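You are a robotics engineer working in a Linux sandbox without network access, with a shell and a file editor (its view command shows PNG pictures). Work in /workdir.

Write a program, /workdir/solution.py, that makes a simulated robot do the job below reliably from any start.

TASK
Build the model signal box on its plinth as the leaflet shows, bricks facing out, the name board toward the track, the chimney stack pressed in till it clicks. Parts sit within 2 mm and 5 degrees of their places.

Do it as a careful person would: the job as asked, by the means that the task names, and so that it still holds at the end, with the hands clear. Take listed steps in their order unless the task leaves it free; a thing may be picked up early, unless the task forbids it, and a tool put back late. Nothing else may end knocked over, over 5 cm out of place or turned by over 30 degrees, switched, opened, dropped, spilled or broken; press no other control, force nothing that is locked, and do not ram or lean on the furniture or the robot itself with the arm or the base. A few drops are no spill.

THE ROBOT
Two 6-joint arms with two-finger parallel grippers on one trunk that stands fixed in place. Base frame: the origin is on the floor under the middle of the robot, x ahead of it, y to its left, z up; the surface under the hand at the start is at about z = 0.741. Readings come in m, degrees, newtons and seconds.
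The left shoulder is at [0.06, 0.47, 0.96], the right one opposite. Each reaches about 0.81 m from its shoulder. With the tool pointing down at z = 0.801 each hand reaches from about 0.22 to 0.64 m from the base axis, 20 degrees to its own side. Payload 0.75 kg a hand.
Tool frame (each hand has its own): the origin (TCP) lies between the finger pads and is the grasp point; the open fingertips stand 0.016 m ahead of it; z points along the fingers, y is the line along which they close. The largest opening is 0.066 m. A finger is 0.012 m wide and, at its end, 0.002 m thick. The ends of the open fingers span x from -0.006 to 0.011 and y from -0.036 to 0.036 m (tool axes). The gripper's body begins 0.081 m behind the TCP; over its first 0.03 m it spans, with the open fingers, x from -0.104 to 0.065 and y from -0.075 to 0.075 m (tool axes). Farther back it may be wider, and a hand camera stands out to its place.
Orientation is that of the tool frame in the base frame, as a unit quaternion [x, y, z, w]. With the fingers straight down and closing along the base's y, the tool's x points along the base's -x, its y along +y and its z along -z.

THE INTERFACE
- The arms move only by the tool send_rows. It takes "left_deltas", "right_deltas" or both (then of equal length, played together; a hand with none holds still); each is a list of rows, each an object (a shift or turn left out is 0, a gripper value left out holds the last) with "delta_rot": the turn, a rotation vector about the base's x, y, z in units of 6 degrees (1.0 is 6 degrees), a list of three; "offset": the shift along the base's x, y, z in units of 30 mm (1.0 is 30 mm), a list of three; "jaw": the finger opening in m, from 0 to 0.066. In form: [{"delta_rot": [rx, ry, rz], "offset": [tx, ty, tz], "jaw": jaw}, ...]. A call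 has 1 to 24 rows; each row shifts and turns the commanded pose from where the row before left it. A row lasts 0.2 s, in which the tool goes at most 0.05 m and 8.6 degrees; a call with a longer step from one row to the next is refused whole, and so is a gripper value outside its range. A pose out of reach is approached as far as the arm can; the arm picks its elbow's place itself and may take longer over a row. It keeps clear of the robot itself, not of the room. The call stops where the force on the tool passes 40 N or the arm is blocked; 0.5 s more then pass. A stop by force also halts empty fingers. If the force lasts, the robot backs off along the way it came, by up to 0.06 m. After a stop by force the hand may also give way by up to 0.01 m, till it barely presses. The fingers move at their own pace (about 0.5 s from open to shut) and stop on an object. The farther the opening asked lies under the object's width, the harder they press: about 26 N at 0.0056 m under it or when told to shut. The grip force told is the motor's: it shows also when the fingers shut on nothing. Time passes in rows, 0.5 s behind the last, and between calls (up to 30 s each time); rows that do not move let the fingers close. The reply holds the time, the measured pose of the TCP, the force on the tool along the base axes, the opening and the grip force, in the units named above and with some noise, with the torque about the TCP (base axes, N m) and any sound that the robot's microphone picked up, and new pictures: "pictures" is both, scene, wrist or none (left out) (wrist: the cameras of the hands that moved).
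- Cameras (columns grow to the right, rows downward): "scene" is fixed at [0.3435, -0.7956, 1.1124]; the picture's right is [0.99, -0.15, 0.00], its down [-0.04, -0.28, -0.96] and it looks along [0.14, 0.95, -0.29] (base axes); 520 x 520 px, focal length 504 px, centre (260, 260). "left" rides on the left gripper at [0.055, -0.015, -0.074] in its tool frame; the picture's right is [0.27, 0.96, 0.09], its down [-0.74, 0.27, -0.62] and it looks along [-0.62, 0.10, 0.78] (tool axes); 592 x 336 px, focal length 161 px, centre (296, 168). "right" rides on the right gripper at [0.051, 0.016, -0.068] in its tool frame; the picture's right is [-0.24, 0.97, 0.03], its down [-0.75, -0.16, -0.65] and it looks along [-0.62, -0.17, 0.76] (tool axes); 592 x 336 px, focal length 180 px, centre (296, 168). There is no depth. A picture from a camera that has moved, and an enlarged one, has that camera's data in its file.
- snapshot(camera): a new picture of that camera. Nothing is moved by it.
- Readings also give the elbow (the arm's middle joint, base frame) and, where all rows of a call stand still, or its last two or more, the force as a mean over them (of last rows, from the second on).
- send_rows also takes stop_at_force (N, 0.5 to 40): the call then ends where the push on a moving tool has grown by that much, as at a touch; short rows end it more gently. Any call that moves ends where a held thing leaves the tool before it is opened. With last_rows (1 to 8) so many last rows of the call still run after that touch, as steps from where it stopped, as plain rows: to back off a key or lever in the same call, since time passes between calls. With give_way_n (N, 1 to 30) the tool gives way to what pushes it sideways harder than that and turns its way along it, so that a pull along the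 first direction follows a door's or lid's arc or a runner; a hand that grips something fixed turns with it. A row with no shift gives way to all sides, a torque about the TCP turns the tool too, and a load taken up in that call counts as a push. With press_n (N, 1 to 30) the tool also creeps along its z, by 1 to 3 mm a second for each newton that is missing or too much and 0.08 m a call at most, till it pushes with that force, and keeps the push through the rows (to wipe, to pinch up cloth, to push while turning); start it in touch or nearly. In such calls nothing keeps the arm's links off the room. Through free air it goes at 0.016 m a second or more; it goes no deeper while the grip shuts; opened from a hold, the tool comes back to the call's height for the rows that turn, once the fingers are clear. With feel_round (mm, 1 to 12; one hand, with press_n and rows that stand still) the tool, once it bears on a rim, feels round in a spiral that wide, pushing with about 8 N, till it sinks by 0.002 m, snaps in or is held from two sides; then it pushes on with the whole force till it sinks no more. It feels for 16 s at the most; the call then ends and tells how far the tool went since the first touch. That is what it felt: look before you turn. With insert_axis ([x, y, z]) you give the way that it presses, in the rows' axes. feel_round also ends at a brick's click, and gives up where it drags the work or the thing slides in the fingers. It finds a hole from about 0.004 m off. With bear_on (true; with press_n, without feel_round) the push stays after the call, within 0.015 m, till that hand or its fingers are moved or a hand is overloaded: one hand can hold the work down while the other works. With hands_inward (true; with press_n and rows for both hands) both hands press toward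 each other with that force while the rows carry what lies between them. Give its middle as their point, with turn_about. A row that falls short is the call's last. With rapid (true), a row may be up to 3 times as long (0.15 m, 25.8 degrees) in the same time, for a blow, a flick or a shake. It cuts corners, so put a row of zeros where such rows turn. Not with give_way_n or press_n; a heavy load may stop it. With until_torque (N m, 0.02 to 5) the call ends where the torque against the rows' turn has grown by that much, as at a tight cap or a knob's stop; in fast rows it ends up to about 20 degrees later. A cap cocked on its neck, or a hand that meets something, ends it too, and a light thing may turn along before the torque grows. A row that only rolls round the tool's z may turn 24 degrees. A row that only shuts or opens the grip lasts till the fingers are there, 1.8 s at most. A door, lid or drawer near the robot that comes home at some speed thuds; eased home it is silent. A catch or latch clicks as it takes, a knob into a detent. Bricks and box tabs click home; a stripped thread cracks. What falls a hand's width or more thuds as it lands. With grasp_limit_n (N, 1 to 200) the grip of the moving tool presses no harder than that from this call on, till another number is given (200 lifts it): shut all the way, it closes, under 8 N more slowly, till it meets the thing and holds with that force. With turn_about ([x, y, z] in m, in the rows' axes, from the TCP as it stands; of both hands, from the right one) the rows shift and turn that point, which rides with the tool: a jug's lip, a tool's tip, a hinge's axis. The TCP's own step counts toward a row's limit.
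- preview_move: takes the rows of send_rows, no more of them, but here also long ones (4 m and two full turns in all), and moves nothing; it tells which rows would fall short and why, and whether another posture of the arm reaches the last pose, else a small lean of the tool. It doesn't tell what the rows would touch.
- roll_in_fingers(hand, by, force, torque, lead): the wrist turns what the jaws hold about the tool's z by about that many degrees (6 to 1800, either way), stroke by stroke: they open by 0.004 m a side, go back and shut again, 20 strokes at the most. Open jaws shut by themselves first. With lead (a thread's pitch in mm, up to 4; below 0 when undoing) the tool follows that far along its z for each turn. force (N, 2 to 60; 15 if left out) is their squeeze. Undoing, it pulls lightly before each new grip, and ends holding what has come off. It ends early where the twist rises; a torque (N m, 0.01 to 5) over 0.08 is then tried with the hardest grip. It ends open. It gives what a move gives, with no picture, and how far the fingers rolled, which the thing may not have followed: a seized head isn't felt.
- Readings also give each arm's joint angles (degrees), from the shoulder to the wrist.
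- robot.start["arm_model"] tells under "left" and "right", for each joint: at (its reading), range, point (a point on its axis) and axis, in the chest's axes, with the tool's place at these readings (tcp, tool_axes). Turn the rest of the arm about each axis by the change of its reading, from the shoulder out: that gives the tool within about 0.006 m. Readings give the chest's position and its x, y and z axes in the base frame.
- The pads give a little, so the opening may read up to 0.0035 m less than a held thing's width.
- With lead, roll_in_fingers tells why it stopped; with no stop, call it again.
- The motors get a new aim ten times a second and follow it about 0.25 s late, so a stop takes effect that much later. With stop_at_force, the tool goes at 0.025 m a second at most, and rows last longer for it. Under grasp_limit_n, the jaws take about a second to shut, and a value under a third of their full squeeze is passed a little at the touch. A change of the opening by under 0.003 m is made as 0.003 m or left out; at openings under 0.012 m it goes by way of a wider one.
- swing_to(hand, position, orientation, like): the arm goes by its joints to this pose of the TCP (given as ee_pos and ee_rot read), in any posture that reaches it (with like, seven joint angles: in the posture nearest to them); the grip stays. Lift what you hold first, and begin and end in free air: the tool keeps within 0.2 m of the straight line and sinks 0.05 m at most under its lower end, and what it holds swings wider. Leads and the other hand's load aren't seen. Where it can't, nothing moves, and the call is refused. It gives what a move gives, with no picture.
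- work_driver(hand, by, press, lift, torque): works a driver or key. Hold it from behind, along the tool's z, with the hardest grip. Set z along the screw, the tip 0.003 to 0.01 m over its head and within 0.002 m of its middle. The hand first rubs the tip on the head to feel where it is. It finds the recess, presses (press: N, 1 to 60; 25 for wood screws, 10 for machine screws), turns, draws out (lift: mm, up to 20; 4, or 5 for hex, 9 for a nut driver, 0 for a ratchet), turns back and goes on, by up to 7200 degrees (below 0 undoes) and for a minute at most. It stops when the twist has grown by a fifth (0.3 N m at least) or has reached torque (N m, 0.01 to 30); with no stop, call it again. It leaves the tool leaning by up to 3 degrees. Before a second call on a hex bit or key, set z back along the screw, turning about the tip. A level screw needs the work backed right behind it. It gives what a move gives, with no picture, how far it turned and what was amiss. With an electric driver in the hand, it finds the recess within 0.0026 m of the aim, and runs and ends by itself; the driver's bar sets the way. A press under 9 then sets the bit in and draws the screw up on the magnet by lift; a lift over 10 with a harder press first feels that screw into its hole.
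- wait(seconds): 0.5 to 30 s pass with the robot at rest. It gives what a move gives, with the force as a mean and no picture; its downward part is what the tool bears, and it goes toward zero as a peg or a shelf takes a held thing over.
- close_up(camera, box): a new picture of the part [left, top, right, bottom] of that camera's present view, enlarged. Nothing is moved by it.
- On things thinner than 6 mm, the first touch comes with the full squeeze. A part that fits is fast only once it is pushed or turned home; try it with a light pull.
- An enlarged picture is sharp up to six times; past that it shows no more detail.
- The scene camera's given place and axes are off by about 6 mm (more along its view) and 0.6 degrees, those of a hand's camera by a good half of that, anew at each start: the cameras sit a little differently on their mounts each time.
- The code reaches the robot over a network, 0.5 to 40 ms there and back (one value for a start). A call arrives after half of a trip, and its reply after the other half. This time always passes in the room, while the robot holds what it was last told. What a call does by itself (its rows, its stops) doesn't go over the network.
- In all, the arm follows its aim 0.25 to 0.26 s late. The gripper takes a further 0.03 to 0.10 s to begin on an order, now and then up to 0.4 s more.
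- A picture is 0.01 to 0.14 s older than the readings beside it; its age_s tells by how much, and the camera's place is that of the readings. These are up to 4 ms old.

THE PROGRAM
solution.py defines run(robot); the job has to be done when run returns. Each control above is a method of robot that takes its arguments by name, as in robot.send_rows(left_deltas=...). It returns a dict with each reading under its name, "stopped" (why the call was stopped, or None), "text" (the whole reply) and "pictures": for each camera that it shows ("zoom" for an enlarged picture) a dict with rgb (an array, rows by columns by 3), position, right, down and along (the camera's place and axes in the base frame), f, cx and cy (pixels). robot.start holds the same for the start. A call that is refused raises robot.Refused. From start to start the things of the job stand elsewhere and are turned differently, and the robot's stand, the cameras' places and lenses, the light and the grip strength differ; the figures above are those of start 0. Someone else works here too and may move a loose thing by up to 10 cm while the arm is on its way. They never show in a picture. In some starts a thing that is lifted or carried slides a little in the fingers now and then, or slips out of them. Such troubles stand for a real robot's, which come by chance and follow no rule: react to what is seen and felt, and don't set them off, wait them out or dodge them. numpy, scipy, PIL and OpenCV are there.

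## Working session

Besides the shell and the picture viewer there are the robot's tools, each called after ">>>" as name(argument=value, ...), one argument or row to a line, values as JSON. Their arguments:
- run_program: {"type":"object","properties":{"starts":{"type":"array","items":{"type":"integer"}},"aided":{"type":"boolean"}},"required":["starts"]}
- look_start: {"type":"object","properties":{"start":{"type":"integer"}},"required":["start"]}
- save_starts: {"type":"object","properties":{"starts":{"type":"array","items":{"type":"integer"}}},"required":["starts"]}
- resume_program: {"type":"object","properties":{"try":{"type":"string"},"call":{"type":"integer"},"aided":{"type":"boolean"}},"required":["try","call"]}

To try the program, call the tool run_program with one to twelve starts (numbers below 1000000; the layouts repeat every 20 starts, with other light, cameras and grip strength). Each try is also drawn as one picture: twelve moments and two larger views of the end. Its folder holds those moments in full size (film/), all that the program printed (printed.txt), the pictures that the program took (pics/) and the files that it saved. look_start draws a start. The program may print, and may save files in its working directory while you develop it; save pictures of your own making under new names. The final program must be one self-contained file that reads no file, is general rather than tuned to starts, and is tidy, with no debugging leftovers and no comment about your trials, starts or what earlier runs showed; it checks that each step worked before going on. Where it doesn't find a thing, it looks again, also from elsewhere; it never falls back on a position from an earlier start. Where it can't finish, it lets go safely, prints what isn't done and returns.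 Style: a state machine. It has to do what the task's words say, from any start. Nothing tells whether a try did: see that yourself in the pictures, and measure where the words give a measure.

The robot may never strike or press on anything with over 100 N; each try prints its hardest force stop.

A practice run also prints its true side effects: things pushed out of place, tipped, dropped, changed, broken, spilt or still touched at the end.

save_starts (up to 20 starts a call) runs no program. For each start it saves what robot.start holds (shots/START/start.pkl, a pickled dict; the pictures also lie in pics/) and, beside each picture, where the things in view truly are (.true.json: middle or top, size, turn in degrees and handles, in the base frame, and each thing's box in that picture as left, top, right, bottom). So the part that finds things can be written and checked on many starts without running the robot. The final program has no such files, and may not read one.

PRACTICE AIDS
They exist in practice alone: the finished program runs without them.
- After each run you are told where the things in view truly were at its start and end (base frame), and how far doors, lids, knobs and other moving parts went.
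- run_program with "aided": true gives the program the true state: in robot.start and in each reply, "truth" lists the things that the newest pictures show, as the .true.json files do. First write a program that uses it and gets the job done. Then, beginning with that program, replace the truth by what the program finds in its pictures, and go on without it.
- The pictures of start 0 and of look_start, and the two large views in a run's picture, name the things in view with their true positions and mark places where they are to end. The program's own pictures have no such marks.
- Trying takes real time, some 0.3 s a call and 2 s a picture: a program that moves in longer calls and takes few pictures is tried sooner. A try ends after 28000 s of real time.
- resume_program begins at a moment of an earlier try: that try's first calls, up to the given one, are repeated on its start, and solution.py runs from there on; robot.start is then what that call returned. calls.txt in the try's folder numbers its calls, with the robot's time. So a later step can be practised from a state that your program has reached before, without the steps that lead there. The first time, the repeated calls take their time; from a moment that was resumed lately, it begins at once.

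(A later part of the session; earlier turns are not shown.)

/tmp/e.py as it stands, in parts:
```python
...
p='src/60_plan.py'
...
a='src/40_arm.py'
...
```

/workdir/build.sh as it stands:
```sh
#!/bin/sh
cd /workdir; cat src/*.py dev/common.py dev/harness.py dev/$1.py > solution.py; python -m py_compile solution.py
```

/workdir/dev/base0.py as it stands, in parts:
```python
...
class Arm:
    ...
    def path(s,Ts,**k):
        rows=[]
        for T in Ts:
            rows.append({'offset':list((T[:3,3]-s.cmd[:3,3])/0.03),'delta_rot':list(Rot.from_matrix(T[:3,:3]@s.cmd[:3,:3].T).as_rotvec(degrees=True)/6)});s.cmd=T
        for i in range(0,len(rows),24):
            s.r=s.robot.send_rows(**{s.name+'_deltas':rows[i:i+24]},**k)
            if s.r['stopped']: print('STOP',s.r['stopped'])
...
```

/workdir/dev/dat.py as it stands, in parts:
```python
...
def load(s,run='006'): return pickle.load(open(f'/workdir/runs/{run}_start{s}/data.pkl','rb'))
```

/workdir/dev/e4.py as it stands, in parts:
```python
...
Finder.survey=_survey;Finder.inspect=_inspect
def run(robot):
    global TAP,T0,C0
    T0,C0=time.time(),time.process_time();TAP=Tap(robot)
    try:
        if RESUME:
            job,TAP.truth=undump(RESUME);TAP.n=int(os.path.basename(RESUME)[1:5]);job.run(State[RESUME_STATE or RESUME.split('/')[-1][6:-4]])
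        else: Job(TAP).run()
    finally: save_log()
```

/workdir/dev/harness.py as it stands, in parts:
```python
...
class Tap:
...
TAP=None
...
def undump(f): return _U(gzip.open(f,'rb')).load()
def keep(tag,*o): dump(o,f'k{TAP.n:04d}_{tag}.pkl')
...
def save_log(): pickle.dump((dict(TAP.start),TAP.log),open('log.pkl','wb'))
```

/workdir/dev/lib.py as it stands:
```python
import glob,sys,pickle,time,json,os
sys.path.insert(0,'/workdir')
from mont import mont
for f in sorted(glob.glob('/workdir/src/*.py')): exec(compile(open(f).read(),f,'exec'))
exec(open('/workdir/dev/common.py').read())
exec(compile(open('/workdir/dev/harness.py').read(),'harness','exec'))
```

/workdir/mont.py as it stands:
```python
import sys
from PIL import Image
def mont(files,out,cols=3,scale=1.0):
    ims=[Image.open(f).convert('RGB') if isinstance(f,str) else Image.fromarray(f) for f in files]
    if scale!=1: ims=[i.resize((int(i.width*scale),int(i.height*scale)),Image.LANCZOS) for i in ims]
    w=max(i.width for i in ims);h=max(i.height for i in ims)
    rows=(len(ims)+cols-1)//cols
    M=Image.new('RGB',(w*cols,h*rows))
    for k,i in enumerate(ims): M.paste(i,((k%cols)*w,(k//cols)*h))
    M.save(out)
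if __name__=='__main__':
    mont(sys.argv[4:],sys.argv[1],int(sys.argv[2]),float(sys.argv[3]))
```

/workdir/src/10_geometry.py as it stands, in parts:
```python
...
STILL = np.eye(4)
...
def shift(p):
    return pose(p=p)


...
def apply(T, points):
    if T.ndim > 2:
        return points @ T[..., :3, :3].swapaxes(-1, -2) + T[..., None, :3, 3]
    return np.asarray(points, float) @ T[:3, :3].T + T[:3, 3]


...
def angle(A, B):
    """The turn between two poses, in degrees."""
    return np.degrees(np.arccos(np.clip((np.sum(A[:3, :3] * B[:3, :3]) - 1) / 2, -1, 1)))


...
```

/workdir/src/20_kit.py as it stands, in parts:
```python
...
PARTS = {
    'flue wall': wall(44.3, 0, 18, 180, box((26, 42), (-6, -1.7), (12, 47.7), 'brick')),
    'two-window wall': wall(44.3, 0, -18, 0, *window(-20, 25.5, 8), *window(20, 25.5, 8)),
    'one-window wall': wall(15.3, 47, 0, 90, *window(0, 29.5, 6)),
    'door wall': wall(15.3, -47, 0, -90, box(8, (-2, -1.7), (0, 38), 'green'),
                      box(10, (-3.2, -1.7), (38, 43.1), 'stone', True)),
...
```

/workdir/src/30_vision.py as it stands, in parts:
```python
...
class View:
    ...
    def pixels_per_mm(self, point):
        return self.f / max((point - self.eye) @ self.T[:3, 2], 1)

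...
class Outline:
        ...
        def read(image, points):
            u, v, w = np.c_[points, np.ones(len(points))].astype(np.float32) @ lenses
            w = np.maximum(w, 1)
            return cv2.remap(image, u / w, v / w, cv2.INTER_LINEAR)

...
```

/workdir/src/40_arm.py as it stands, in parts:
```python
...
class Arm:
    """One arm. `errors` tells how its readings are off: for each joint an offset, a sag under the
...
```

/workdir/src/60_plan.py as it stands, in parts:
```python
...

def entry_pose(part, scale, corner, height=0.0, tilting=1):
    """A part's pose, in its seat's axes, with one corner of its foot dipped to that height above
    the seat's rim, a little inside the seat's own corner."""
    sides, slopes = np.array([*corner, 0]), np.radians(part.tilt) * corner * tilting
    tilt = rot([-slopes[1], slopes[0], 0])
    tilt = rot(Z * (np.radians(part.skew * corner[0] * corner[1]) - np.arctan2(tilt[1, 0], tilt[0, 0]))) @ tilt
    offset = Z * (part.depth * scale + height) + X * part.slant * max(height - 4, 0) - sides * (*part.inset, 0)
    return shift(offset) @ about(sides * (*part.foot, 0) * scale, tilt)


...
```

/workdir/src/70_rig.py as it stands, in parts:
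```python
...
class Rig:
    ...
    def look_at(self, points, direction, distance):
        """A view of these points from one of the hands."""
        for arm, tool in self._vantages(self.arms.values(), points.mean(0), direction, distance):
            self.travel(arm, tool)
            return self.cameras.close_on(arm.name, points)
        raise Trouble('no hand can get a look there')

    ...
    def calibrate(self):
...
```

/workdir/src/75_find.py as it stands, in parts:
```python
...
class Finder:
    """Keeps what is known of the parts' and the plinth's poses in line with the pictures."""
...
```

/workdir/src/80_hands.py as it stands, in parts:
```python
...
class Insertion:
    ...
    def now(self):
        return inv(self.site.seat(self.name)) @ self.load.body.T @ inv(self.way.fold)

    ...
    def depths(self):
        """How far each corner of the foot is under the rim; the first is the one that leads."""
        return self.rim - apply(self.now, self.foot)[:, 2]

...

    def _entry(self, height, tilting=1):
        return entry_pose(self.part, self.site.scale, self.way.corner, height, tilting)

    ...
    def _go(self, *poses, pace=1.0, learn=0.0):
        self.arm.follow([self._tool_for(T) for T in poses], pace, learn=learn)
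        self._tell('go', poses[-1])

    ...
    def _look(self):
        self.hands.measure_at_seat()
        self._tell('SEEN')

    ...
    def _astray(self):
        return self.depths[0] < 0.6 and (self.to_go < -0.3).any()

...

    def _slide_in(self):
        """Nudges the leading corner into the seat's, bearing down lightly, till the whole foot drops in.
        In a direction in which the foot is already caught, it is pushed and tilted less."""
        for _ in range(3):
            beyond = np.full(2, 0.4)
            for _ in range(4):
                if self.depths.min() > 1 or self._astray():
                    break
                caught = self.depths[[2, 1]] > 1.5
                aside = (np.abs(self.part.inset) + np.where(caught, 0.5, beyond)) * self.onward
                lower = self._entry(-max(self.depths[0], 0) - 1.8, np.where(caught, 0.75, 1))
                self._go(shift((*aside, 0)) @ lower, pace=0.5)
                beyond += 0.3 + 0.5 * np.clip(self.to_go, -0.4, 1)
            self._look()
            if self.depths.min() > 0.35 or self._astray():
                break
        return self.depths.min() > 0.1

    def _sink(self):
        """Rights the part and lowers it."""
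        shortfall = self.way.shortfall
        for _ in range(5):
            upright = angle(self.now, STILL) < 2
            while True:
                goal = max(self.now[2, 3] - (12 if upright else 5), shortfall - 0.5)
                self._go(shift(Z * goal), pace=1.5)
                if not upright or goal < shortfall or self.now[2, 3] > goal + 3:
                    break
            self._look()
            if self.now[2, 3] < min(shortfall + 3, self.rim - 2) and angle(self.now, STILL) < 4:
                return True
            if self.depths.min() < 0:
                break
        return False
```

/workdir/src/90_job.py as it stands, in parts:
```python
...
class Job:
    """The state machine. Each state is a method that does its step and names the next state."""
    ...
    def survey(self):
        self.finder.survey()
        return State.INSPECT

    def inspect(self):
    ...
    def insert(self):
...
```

```bash
cd /workdir/dev && python - <<'E'
import sys; sys.path.insert(0,'/workdir/dev'); from ed import *
cut('src/80_hands.py',"    def _slide_in",None,'''    def _slide_in(self):
        """Nudges the leading corner into the seat's, bearing down lightly, till the whole foot drops in.
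        In a direction in which the foot is already caught, the push stays light."""
        for _ in range(3):
            beyond = np.full(2, 0.4)
            for _ in range(4):
                if self.depths.min() > 1 or self._astray():
                    break
                aside = (np.abs(self.part.inset) + beyond) * self.onward
                self._go(shift((*aside, 0)) @ self._entry(-max(self.depths[0], 0) - 1.8), pace=0.5)
                beyond += 0.3 + 0.5 * np.clip(self.to_go, -0.4, 1)
                beyond = np.minimum(beyond, np.where(self.depths[[2, 1]] > 1.5, 1.5, 3))
            self._look()
            if self.depths.min() > 0.6 or self._astray():
                break
        return self.depths.min() > 0.1

    def _sink(self):
        """Rights the part and lowers it. Where it sticks, the push is eased and its pose measured anew."""
        shortfall, stalls = self.way.shortfall, 0
        while stalls < 3:
            upright, before = angle(self.now, STILL) < 2, self.now[2, 3]
            while True:
                stride = 7 if upright and self.depths.min() > 3 else 4
                goal = max(self.now[2, 3] - stride, shortfall - 0.5)
                self._go(shift(Z * goal), pace=1.5)
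                if not upright or goal < shortfall or self.now[2, 3] > goal + 3:
                    break
            self._look()
            if self.now[2, 3] < min(shortfall + 3, self.rim - 2) and angle(self.now, STILL) < 4:
                return True
            if self.depths.min() < 0:
                break
            stalls += self.now[2, 3] > before - 1
        return False
''')
sub('src/80_hands.py',"""    def _entry(self, height, tilting=1):
        return entry_pose(self.part, self.site.scale, self.way.corner, height, tilting)""","""    def _entry(self, height):
        return entry_pose(self.part, self.site.scale, self.way.corner, height)""")
sub('src/60_plan.py',"height=0.0, tilting=1):","height=0.0):")
sub('src/60_plan.py'," * corner * tilting"," * corner")
E
cat > t19.py <<'E'
from lib import *
site,V,T,M=undump(f'/workdir/runs/{sys.argv[1]}/survey.pkl')
mont([v.rgb for p in V for v in p[:2]],'/tmp/a.png',4,.7)
mont([p[2].rgb for p in V],'/tmp/b.png',5,.6)
print([(v.camera,round(v.pixels_per_mm(apply(site.T,(*P,0))),1)) for p,P in zip(V,Finder.PATCHES) for v in p])
E
python t19.py 018_start4
```

```text
[('left', np.float64(1.4)), ('left', np.float64(1.5)), ('scene', np.float64(1.8)), ('left', np.float64(1.5)), ('left', np.float64(1.3)), ('scene', np.float64(1.7)), ('left', np.float64(1.5)), ('left', np.float64(1.4)), ('scene', np.float64(1.9)), ('left', np.float64(1.5)), ('left', np.float64(1.3)), ('scene', np.float64(1.8)), ('left', np.float64(1.4)), ('right', np.float64(1.3)), ('scene', np.float64(1.9)), ('left', np.float64(1.4)), ('right', np.float64(1.2)), ('scene', np.float64(1.8)), ('right', np.float64(1.5)), ('right', np.float64(1.3)), ('scene', np.float64(1.9)), ('right', np.float64(1.4)), ('right', np.float64(1.2)), ('scene', np.float64(1.8)),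 ('right', np.float64(1.5)), ('right', np.float64(1.3)), ('scene', np.float64(1.9)), ('right', np.float64(1.4)), ('right', np.float64(1.2)), ('scene', np.float64(1.8))]
```

View /tmp/a.png

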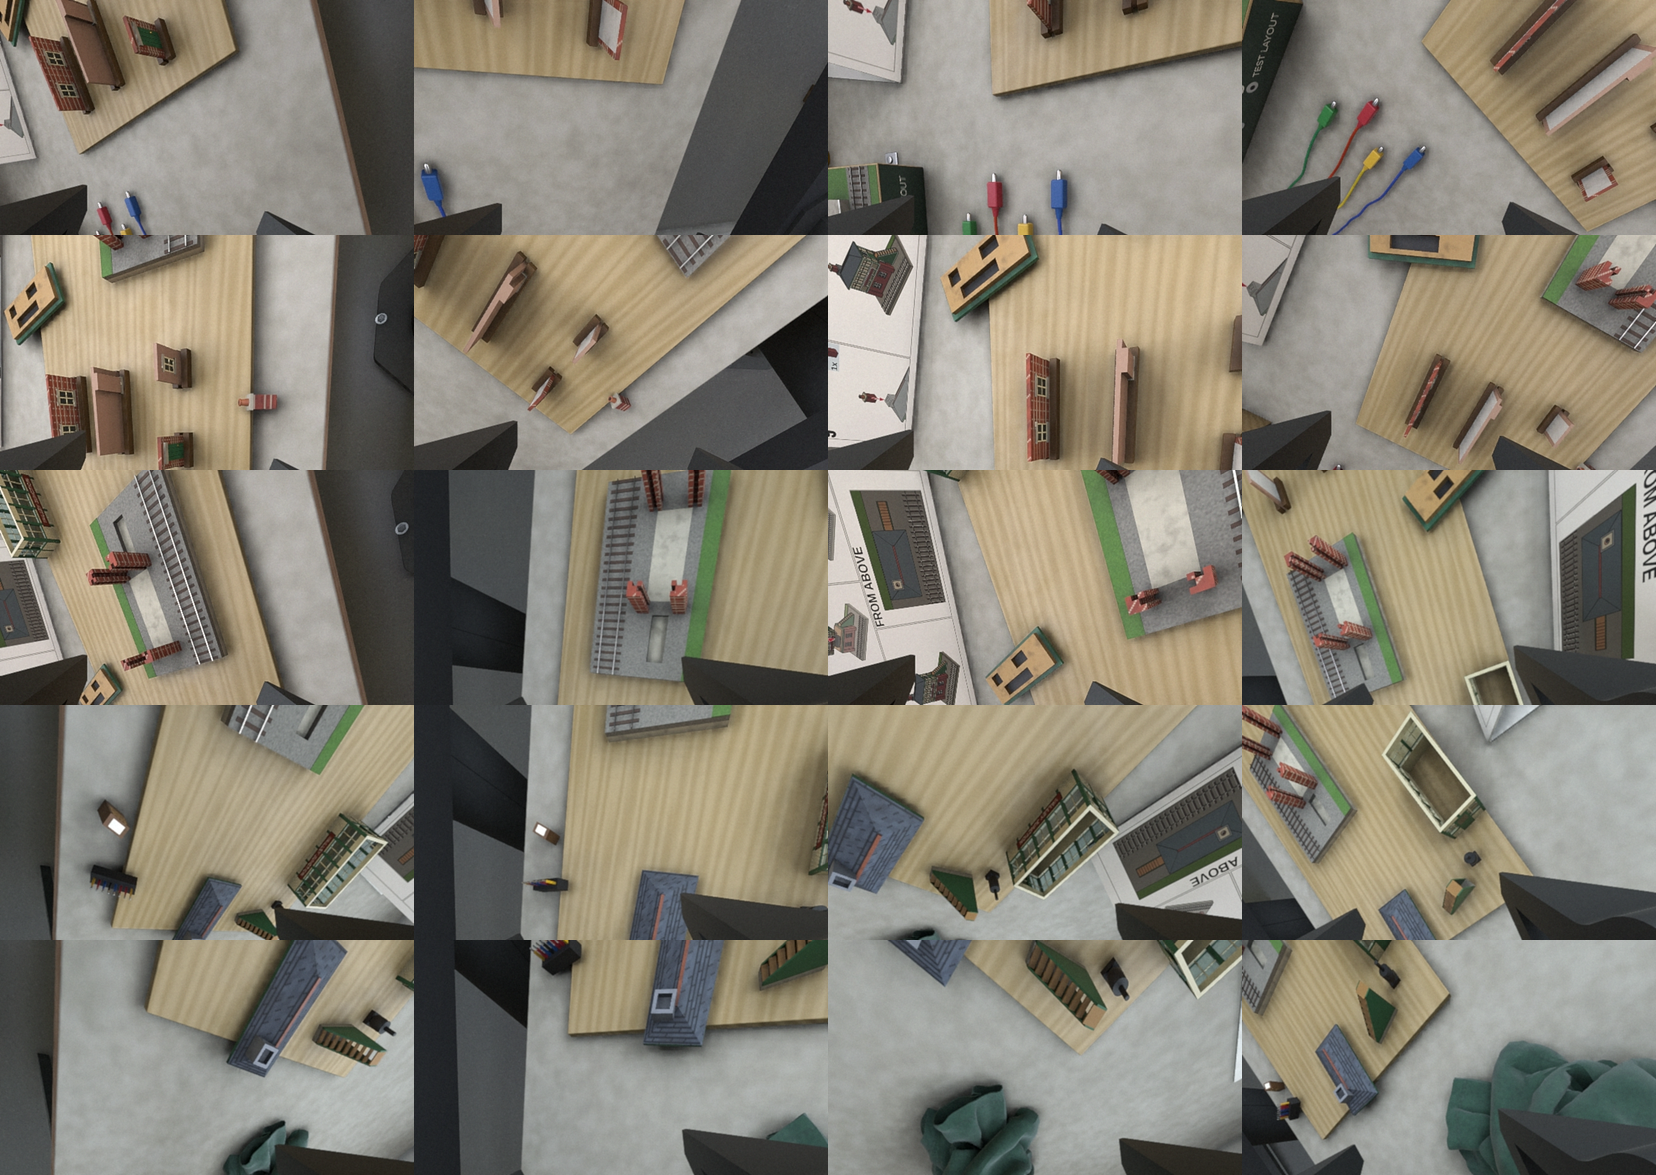

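View /tmp/b.png

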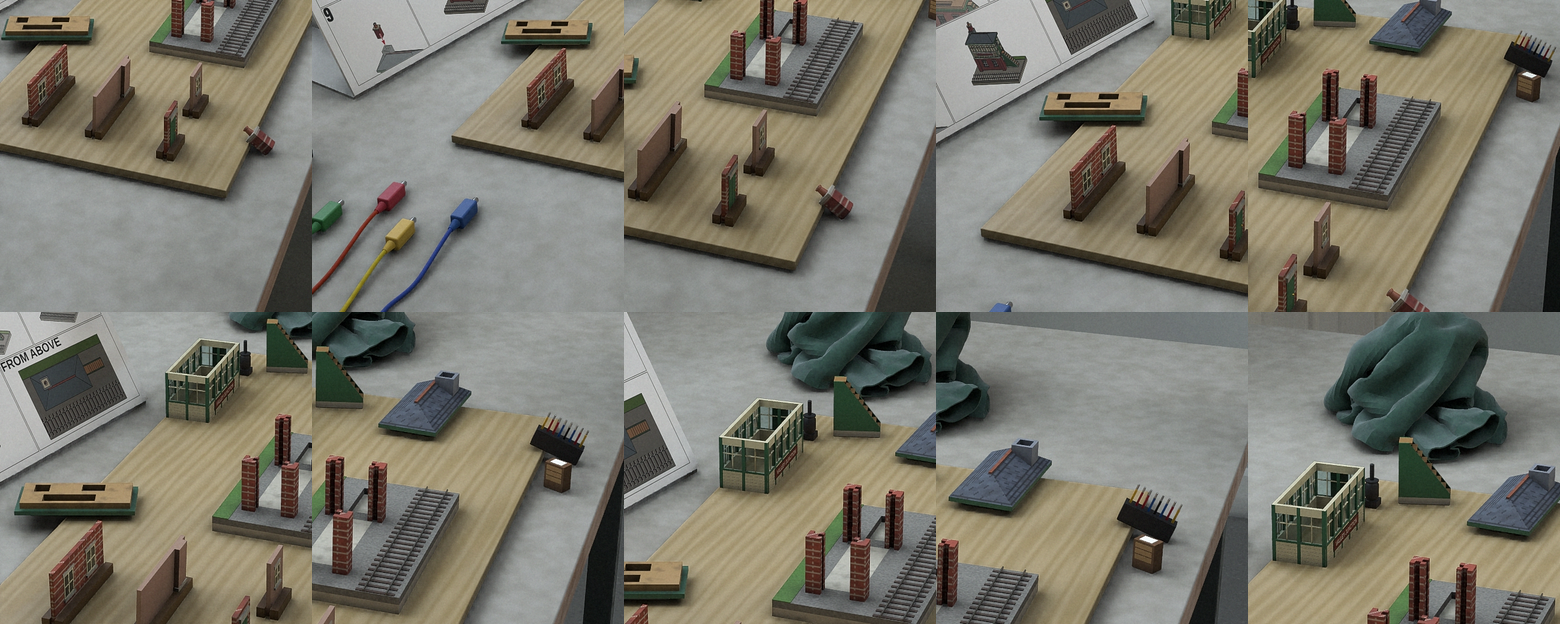

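```bash
cd /workdir && python - <<'E'
import json
d=json.load(open('shots/12/pics/000_scene.true.json'));print(d.keys());print([t for t in d['things']][:3]);print([t['name'] for t in d['things']])
E
cat > dev/e5.py <<'E'
exec(open('/dev/null').read())
E
python - <<'E'
s=open('/workdir/dev/e4.py').read()
s=s[:s.index('def run(robot)')]+'''
def run(robot):
    global TAP,T0,C0,JOB
    T0,C0=time.time(),time.process_time();TAP=Tap(robot)
    try:
        JOB=job=Job(TAP);job.calibrate();job.survey();site=job.site
        for x in (-110,110):
            v=job.rig.look_at(apply(site.T,list(itertools.product((x-120,x+120),(300,380),(30,230)))),site.T[:3,:3]@(0,-1,.7),380)
            cv2.imwrite(f'leaflet{x}.png',v.rgb[...,::-1])
        keep('INSPECT',job,TAP.truth)
        for n in PARTS: job.finder.inspect(n)
    finally: save_log()
'''
open('/workdir/dev/e5.py','w').write(s)
E
./build.sh e5
```

```text
dict_keys(['time_s', 'things'])
[{'name': 'two-window wall', 'centre': [0.512, 0.227, 0.775], 'size': [0.083, 0.005, 0.045], 'yaw': -90.0, 'tilt': 0, 'foot_top_z': [0.753, 0.798], 'box': [140, 346, 161, 400]}, {'name': 'flue wall', 'centre': [0.445, 0.227, 0.775], 'size': [0.083, 0.007, 0.045], 'yaw': -90.0, 'tilt': 3, 'foot_top_z': [0.753, 0.798], 'box': [187, 350, 206, 405]}, {'name': 'door wall', 'centre': [0.372, 0.265, 0.775], 'size': [0.029, 0.005, 0.045], 'yaw': -90.0, 'tilt': 0, 'foot_top_z': [0.753, 0.798], 'box': [240, 374, 247, 414]}]
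['two-window wall', 'flue wall', 'door wall', 'one-window wall', 'socketed floor', 'lever frame', 'model stove', 'model desk', 'glazed cabin', 'slate roof', 'green stair unit', 'brick chimney stack', 'signal box plinth', 'signal box kit board', 'blue plug']
```

>>> run_program(
  starts=[12,14,15,16,17,18,4,2],
  aided=true,
)

```text
start 12: the simulator could not run this start; take another

start 14: the simulator could not run this start; take another

start 15: the simulator could not run this start; take another

start 16: the simulator could not run this start; take another

start 17: the simulator could not run this start; take another

start 18: the simulator could not run this start; take another

start 4: the simulator could not run this start; take another

start 2: the simulator could not run this start; take another
```

```bash
cd /workdir; ls runs | tail -12; ls runs/019* 2>/dev/null | head; free -g; df -h /tmp /workdir | tail -2; tail -15 solution.py
```

```text
017_start2
017_start6
018_start0
018_start1
018_start10
018_start11
018_start3
018_start4
018_start5
018_start7
018_start8
018_start9
               total        used        free      shared  buff/cache   available
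Mem:               3           0           3           0           0           3
Swap:              0           0           0
/dev/vda        252G  9.5G   72G  12% /
/dev/vda        252G  9.5G   72G  12% /
    fit=Fit(V,[b],others,[Freedom([b],shift(b.middle),[3,3,3,10,10,10]),*unsteady(V)],(10,8,6,4,3,2));b.T=fit.motion@b.T
    trace('inspect',n,f[0][0],fit.share,'tilt',t['tilt']);show('inspect',V,[b],others)
Finder.survey=_survey;Finder.inspect=_inspect

def run(robot):
    global TAP,T0,C0,JOB
    T0,C0=time.time(),time.process_time();TAP=Tap(robot)
    try:
        JOB=job=Job(TAP);job.calibrate();job.survey();site=job.site
        for x in (-110,110):
            v=job.rig.look_at(apply(site.T,list(itertools.product((x-120,x+120),(300,380),(30,230)))),site.T[:3,:3]@(0,-1,.7),380)
            cv2.imwrite(f'leaflet{x}.png',v.rgb[...,::-1])
        keep('INSPECT',job,TAP.truth)
        for n in PARTS: job.finder.inspect(n)
    finally: save_log()
```

>>> run_program(
  starts=[12,14,15],
  aided=true,
)

```text
start 12: the program ran to its end; ended at 575 s after 261 calls; force stops 0; side effects: none; picture: runs/020_start12/film.png
truly, at the start (base frame, m): two-window wall middle [0.512, 0.227, 0.775], turned -90.0 degrees; flue wall middle [0.445, 0.227, 0.775], turned -90.0 degrees; door wall middle [0.372, 0.265, 0.775], turned -90.0 degrees; one-window wall middle [0.372, 0.19, 0.775], turned -90.0 degrees; socketed floor middle [0.522, 0.0, 0.76], turned 130.0 degrees; lever frame middle [0.313, -0.086, 0.769], turned 162.0 degrees; model stove middle [0.593, -0.267, 0.761], turned -44.0 degrees; model desk middle [0.274, -0.265, 0.754], turned 116.0 degrees; glazed cabin middle [0.562, -0.135, 0.776], turned -48.0 degrees; slate roof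 middle [0.408, -0.209, 0.768], turned 149.0 degrees; green stair unit middle [0.522, -0.233, 0.78], turned 21.0 degrees; brick chimney stack middle [0.325, 0.237, 0.759], turned -138.0 degrees; signal box plinth middle [0.402, 0.007, 0.782], turned -90.0 degrees; signal box kit board middle [0.443, 0.007, 0.752], turned -90.0 degrees; blue plug middle [0.513, 0.424, 0.749], turned 90.0 degrees
truly, at the end (base frame, m): two-window wall middle [0.512, 0.227, 0.775], turned -90.0 degrees; flue wall middle [0.445, 0.227, 0.775], turned -90.0 degrees; door wall middle [0.372, 0.265, 0.775], turned -90.0 degrees; one-window wall middle [0.372, 0.19, 0.775], turned -90.0 degrees; socketed floor middle [0.522, 0.0, 0.76], turned 130.0 degrees; lever frame middle [0.313, -0.086, 0.769], turned 162.0 degrees; model stove middle [0.593, -0.267, 0.761], turned -44.0 degrees; model desk middle [0.274, -0.265, 0.754], turned 116.0 degrees; glazed cabin middle [0.562, -0.135, 0.776], turned -48.0 degrees; slate roof middle [0.408, -0.209, 0.768], turned 149.0 degrees; green stair unit middle [0.522, -0.233, 0.78], turned 21.0 degrees; brick chimney stack middle [0.325, 0.237, 0.759], turned -138.0 degrees; signal box plinth middle [0.402, 0.007, 0.782], turned -90.0 degrees; signal box kit board middle [0.443, 0.007, 0.752], turned -90.0 degrees; blue plug middle [0.513, 0.424, 0.749], turned 90.0 degrees; red plug middle [0.589, 0.424, 0.749], turned 90.0 degrees

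start 14: the program ran to its end; ended at 627 s after 271 calls; force stops 0; side effects: none; picture: runs/020_start14/film.png
truly, at the start (base frame, m): two-window wall middle [0.553, 0.177, 0.768], turned -83.0 degrees; flue wall middle [0.483, 0.169, 0.768], turned -83.0 degrees; door wall middle [0.403, 0.198, 0.768], turned -83.0 degrees; one-window wall middle [0.434, 0.118, 0.768], turned -83.0 degrees; socketed floor middle [0.602, 0.237, 0.752], turned 141.0 degrees; lever frame middle [0.376, -0.026, 0.762], turned 128.0 degrees; model stove middle [0.584, -0.293, 0.764], turned 137.0 degrees; model desk middle [0.396, -0.251, 0.757], turned -40.0 degrees; glazed cabin middle [0.597, -0.079, 0.769], turned -74.0 degrees; slate roof middle [0.535, -0.261, 0.761], turned -109.0 degrees; green stair unit middle [0.624, -0.315, 0.773], turned 34.0 degrees; brick chimney stack middle [0.611, 0.042, 0.751], turned 88.0 degrees; signal box plinth middle [0.467, -0.064, 0.775], turned -83.0 degrees; signal box kit board middle [0.509, -0.059, 0.744], turned -83.0 degrees; blue plug middle [0.528, 0.363, 0.74], turned 97.0 degrees
truly, at the end (base frame, m): two-window wall middle [0.553, 0.177, 0.768], turned -83.0 degrees; flue wall middle [0.483, 0.169, 0.768], turned -83.0 degrees; door wall middle [0.403, 0.198, 0.768], turned -83.0 degrees; one-window wall middle [0.434, 0.118, 0.768], turned -83.0 degrees; socketed floor middle [0.602, 0.237, 0.752], turned 141.0 degrees; lever frame middle [0.376, -0.026, 0.762], turned 128.0 degrees; model stove middle [0.584, -0.293, 0.764], turned 137.0 degrees; model desk middle [0.396, -0.251, 0.757], turned -40.0 degrees; glazed cabin middle [0.597, -0.079, 0.769], turned -74.0 degrees; slate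 roof middle [0.535, -0.261, 0.761], turned -109.0 degrees; green stair unit middle [0.624, -0.315, 0.773], turned 34.0 degrees; brick chimney stack middle [0.611, 0.042, 0.751], turned 88.0 degrees; signal box kit board middle [0.509, -0.059, 0.744], turned -83.0 degrees; signal box plinth middle [0.467, -0.064, 0.775], turned -83.0 degrees; signal box leaflet middle [0.803, -0.081, 0.862], turned -89.0 degrees

start 15: the program ran to its end; ended at 613 s after 273 calls; force stops 0; side effects: none; picture: runs/020_start15/film.png
truly, at the start (base frame, m): two-window wall middle [0.438, 0.238, 0.769], turned -100.0 degrees; flue wall middle [0.388, 0.237, 0.769], turned -91.0 degrees; door wall middle [0.316, 0.276, 0.769], turned -91.0 degrees; one-window wall middle [0.314, 0.201, 0.769], turned -91.0 degrees; socketed floor middle [0.497, 0.02, 0.754], turned 160.0 degrees; lever frame middle [0.224, 0.018, 0.757], turned 153.0 degrees; model stove middle [0.535, -0.241, 0.755], turned 133.0 degrees; model desk middle [0.316, -0.15, 0.758], turned -22.0 degrees; glazed cabin middle [0.459, -0.109, 0.77], turned -59.0 degrees; slate roof middle [0.389, -0.162, 0.762], turned 87.0 degrees; green stair unit middle [0.454, -0.236, 0.774], turned -36.0 degrees; brick chimney stack middle [0.459, 0.127, 0.753], turned -168.0 degrees; signal box plinth middle [0.341, 0.019, 0.775], turned -91.0 degrees; signal box kit board middle [0.381, 0.018, 0.746], turned -91.0 degrees; signal box leaflet middle [0.682, -0.006, 0.87], turned -92.0 degrees
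truly, at the end (base frame, m): two-window wall middle [0.438, 0.238, 0.769], turned -100.0 degrees; flue wall middle [0.388, 0.237, 0.769], turned -91.0 degrees; door wall middle [0.316, 0.276, 0.769], turned -91.0 degrees; one-window wall middle [0.314, 0.201, 0.769], turned -91.0 degrees; socketed floor middle [0.497, 0.02, 0.754], turned 160.0 degrees; lever frame middle [0.224, 0.018, 0.757], turned 153.0 degrees; model stove middle [0.535, -0.241, 0.755], turned 133.0 degrees; model desk middle [0.316, -0.15, 0.758], turned -22.0 degrees; glazed cabin middle [0.459, -0.109, 0.77], turned -59.0 degrees; slate roof middle [0.389, -0.162, 0.762], turned 87.0 degrees; green stair unit middle [0.454, -0.236, 0.774], turned -36.0 degrees; brick chimney stack middle [0.459, 0.127, 0.753], turned -168.0 degrees; signal box kit board middle [0.381, 0.018, 0.746], turned -91.0 degrees; signal box plinth middle [0.341, 0.019, 0.775], turned -91.0 degrees; signal box leaflet middle [0.682, -0.006, 0.87], turned -92.0 degrees; blue plug middle [0.46, 0.433, 0.743], turned 89.0 degrees
```

>>> run_program(
  starts=[16,17,18],
  aided=true,
)

```text
start 16: the program ran to its end; ended at 614 s after 277 calls; force stops 0; side effects: none; picture: runs/021_start16/film.png
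truly, at the start (base frame, m): two-window wall middle [0.508, 0.29, 0.783], turned -86.0 degrees; flue wall middle [0.44, 0.285, 0.782], turned -86.0 degrees; door wall middle [0.364, 0.317, 0.783], turned -86.0 degrees; one-window wall middle [0.382, 0.249, 0.783], turned -95.0 degrees; socketed floor middle [0.576, -0.068, 0.768], turned -79.0 degrees; lever frame middle [0.383, -0.151, 0.777], turned -134.0 degrees; model stove middle [0.441, -0.202, 0.779], turned 154.0 degrees; model desk middle [0.291, 0.002, 0.762], turned -115.0 degrees; glazed cabin middle [0.573, 0.223, 0.784], turned -100.0 degrees; slate roof middle [0.468, -0.093, 0.776], turned -146.0 degrees; green stair unit middle [0.528, -0.187, 0.787], turned -152.0 degrees; brick chimney stack middle [0.273, 0.154, 0.756], turned 75.0 degrees; signal box plinth middle [0.414, 0.062, 0.789], turned -86.0 degrees; signal box kit board middle [0.454, 0.065, 0.759], turned -86.0 degrees; blue plug middle [0.494, 0.486, 0.756], turned 94.0 degrees; red plug middle [0.57, 0.491, 0.756], turned 94.0 degrees
truly, at the end (base frame, m): two-window wall middle [0.508, 0.29, 0.783], turned -86.0 degrees; flue wall middle [0.44, 0.285, 0.782], turned -86.0 degrees; door wall middle [0.364, 0.317, 0.783], turned -86.0 degrees; one-window wall middle [0.382, 0.249, 0.783], turned -95.0 degrees; socketed floor middle [0.576, -0.068, 0.768], turned -79.0 degrees; lever frame middle [0.383, -0.151, 0.777], turned -134.0 degrees; model stove middle [0.441, -0.202, 0.779], turned 154.0 degrees; model desk middle [0.291, 0.002, 0.762], turned -115.0 degrees; glazed cabin middle [0.573, 0.223, 0.784], turned -100.0 degrees; slate roof middle [0.468, -0.093, 0.776], turned -146.0 degrees; green stair unit middle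 [0.528, -0.187, 0.787], turned -152.0 degrees; brick chimney stack middle [0.273, 0.154, 0.756], turned 75.0 degrees; signal box plinth middle [0.414, 0.062, 0.789], turned -86.0 degrees; signal box kit board middle [0.454, 0.065, 0.759], turned -86.0 degrees; blue plug middle [0.494, 0.486, 0.756], turned 94.0 degrees

start 17: the program ran to its end; ended at 590 s after 262 calls; force stops 0; side effects: none; picture: runs/021_start17/film.png
truly, at the start (base frame, m): two-window wall middle [0.507, 0.234, 0.766], turned -93.0 degrees; flue wall middle [0.454, 0.234, 0.766], turned -90.0 degrees; door wall middle [0.389, 0.264, 0.766], turned -86.0 degrees; one-window wall middle [0.378, 0.195, 0.766], turned -90.0 degrees; socketed floor middle [0.603, 0.148, 0.748], turned 80.0 degrees; lever frame middle [0.313, -0.133, 0.76], turned -8.0 degrees; model stove middle [0.627, -0.229, 0.739], turned -85.0 degrees; model desk middle [0.341, -0.223, 0.755], turned 113.0 degrees; glazed cabin middle [0.532, -0.121, 0.768], turned 19.0 degrees; slate roof middle [0.451, -0.175, 0.759], turned 116.0 degrees; green stair unit middle [0.542, -0.252, 0.772], turned -9.0 degrees; brick chimney stack middle [0.416, 0.188, 0.75], turned 138.0 degrees; signal box plinth middle [0.409, 0.005, 0.773], turned -90.0 degrees; signal box kit board middle [0.451, 0.005, 0.742], turned -90.0 degrees; blue plug middle [0.522, 0.422, 0.739], turned 90.0 degrees; red plug middle [0.598, 0.422, 0.739], turned 90.0 degrees
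truly, at the end (base frame, m): two-window wall middle [0.507, 0.234, 0.766], turned -93.0 degrees; flue wall middle [0.454, 0.234, 0.766], turned -90.0 degrees; door wall middle [0.389, 0.264, 0.766], turned -86.0 degrees; one-window wall middle [0.378, 0.195, 0.766], turned -90.0 degrees; socketed floor middle [0.603, 0.148, 0.748], turned 80.0 degrees; lever frame middle [0.313, -0.133, 0.76], turned -8.0 degrees; model stove middle [0.627, -0.229, 0.739], turned -85.0 degrees; model desk middle [0.341, -0.223, 0.755], turned 113.0 degrees; glazed cabin middle [0.532, -0.121, 0.768], turned 19.0 degrees; slate roof middle [0.451, -0.175, 0.759], turned 116.0 degrees; green stair unit middle [0.542, -0.252, 0.772], turned -9.0 degrees; brick chimney stack middle [0.416, 0.188, 0.75], turned 138.0 degrees; signal box plinth middle [0.409, 0.005, 0.773], turned -90.0 degrees; signal box kit board middle [0.451, 0.005, 0.742], turned -90.0 degrees; blue plug middle [0.522, 0.422, 0.739], turned 90.0 degrees; red plug middle [0.598, 0.422, 0.739], turned 90.0 degrees

start 18: the program ran to its end; ended at 618 s after 272 calls; force stops 0; side effects: none; picture: runs/021_start18/film.png
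truly, at the start (base frame, m): two-window wall middle [0.474, 0.316, 0.774], turned -97.0 degrees; flue wall middle [0.408, 0.324, 0.774], turned -97.0 degrees; door wall middle [0.341, 0.369, 0.774], turned -97.0 degrees; one-window wall middle [0.345, 0.296, 0.774], turned -102.0 degrees; socketed floor middle [0.479, 0.178, 0.759], turned -9.0 degrees; lever frame middle [0.332, -0.075, 0.768], turned 89.0 degrees; model stove middle [0.369, -0.152, 0.77], turned -69.0 degrees; model desk middle [0.196, -0.124, 0.753], turned -151.0 degrees; glazed cabin middle [0.433, -0.089, 0.775], turned 135.0 degrees; slate roof middle [0.457, 0.05, 0.767], turned -81.0 degrees; green stair unit middle [0.416, -0.172, 0.779], turned 176.0 degrees; brick chimney stack middle [0.414, 0.501, 0.748], turned 137.0 degrees; signal box plinth middle [0.341, 0.113, 0.781], turned -97.0 degrees; signal box kit board middle [0.381, 0.108, 0.751], turned -97.0 degrees; signal box leaflet middle [0.701, 0.048, 0.879], turned -92.0 degrees; green t-shirt middle [0.461, -0.414, 0.773], its own corners (two of the hem, then the upper outer ends) [[0.54, -0.419, 0.743], [0.468, -0.419, 0.743], [0.424, -0.311, 0.743], [0.507, -0.497, 0.743]], the middle of its top edge [0.381, -0.382, 0.747], 20% lying open
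truly, at the end (base frame, m): two-window wall middle [0.474, 0.316, 0.774], turned -97.0 degrees; flue wall middle [0.408, 0.324, 0.774], turned -97.0 degrees; door wall middle [0.341, 0.369, 0.774], turned -97.0 degrees; one-window wall middle [0.345, 0.296, 0.774], turned -102.0 degrees; socketed floor middle [0.479, 0.178, 0.759], turned -9.0 degrees; lever frame middle [0.332, -0.075, 0.768], turned 89.0 degrees; model stove middle [0.369, -0.152, 0.77], turned -69.0 degrees; model desk middle [0.196, -0.124, 0.753], turned -151.0 degrees; glazed cabin middle [0.433, -0.089, 0.775], turned 135.0 degrees; slate roof middle [0.457, 0.05, 0.767], turned -81.0 degrees; green stair unit middle [0.416, -0.172, 0.779], turned 176.0 degrees; brick chimney stack middle [0.414, 0.501, 0.748], turned 137.0 degrees; blue plug middle [0.5, 0.514, 0.748], turned 83.0 degrees; red plug middle [0.575, 0.505, 0.748], turned 83.0 degrees; green plug middle [0.618, 0.545, 0.748], turned 83.0 degrees; signal box kit board middle [0.381, 0.108, 0.751], turned -97.0 degrees
```

```bash
cd /workdir; grep -h " fingers" runs/02*/trace.txt; python mont.py /tmp/a.png 4 0.75 runs/02*/leaflet*.png
```

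```text
#7 fingers 0.77 [1.57 0.24 0.57 -0.14 -0.01 0.11]
#10 fingers 0.81 [2.18 0.40 0.86 0.03 -0.35 0.11]
#55 fingers 0.60 [1.50 -0.69 5.30 -0.10 0.37 -0.40]
#58 fingers 0.78 [2.10 1.23 0.07 0.41 0.50 0.45]
#61 fingers 0.89 [2.53 1.35 0.23 0.49 0.27 0.45]
#8 fingers 0.80 [-0.62 -3.29 2.31 0.13 -0.38 -0.15]
#51 fingers 0.75 [-1.02 -0.69 -5.64 0.23 -0.27 0.13]
#54 fingers 0.85 [-1.68 -0.64 -5.45 0.28 0.08 0.07]
#7 fingers 0.81 [-0.18 0.77 -1.48 -0.04 -0.08 -0.64]
#51 fingers 0.89 [-2.51 -1.14 -3.60 0.08 -0.15 0.21]
#7 fingers 0.77 [-3.55 -1.55 3.73 -0.08 0.03 -0.13]
#10 fingers 0.67 [-2.69 -2.32 3.64 -0.41 -0.54 0.43]
#13 fingers 0.87 [-3.75 -1.55 3.59 -0.11 0.14 -0.13]
#58 fingers 0.63 [0.72 -2.30 4.38 -0.19 0.52 -0.20]
#61 fingers 0.76 [1.56 -0.08 -1.05 0.30 0.70 0.60]
#64 fingers 0.84 [1.88 -0.17 -0.59 0.29 0.49 0.65]
#6 fingers 0.84 [2.80 -1.47 2.07 -0.07 0.02 -0.11]
#51 fingers 0.84 [-0.48 0.79 1.92 0.40 0.49 -0.08]
#7 fingers 0.74 [-3.61 -0.57 -6.04 -0.19 0.07 0.02]
#10 fingers 0.79 [-3.28 -0.32 -6.75 -0.12 -0.16 0.03]
#13 fingers 0.82 [-3.66 -0.60 -5.95 -0.21 0.11 0.03]
#58 fingers 0.92 [-2.42 -3.75 4.00 0.18 0.23 0.21]
```

View /tmp/a.png

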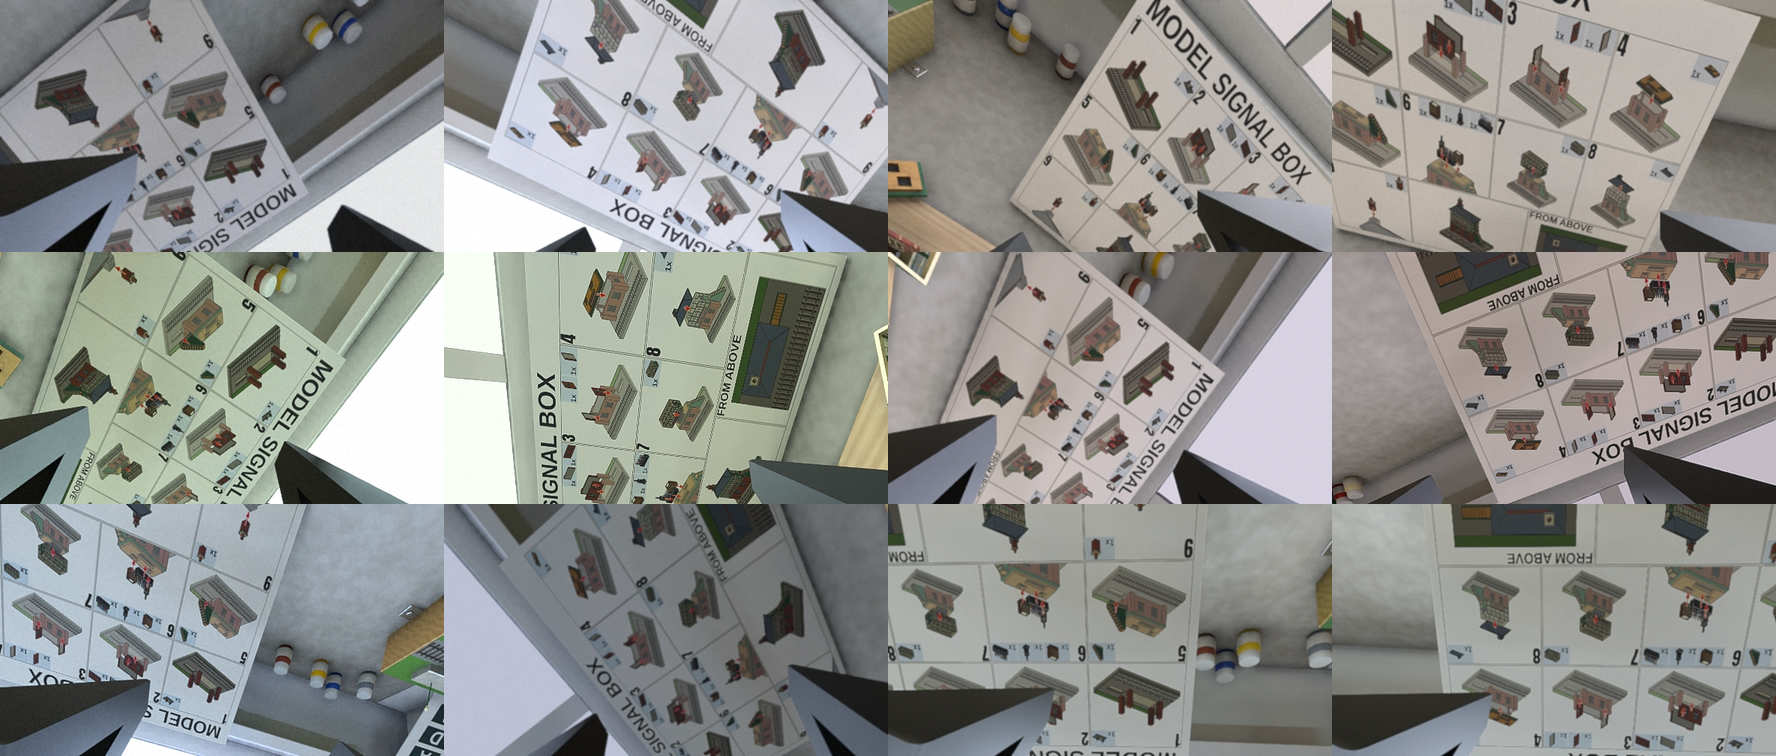

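```bash
cd /workdir && python mont.py /tmp/b.png 3 0.9 runs/020_start12/v00{55,58,61}_fingers.jpg runs/021_start16/v00{07,10,13}_fingers.jpg
```

```text
(no output)
```

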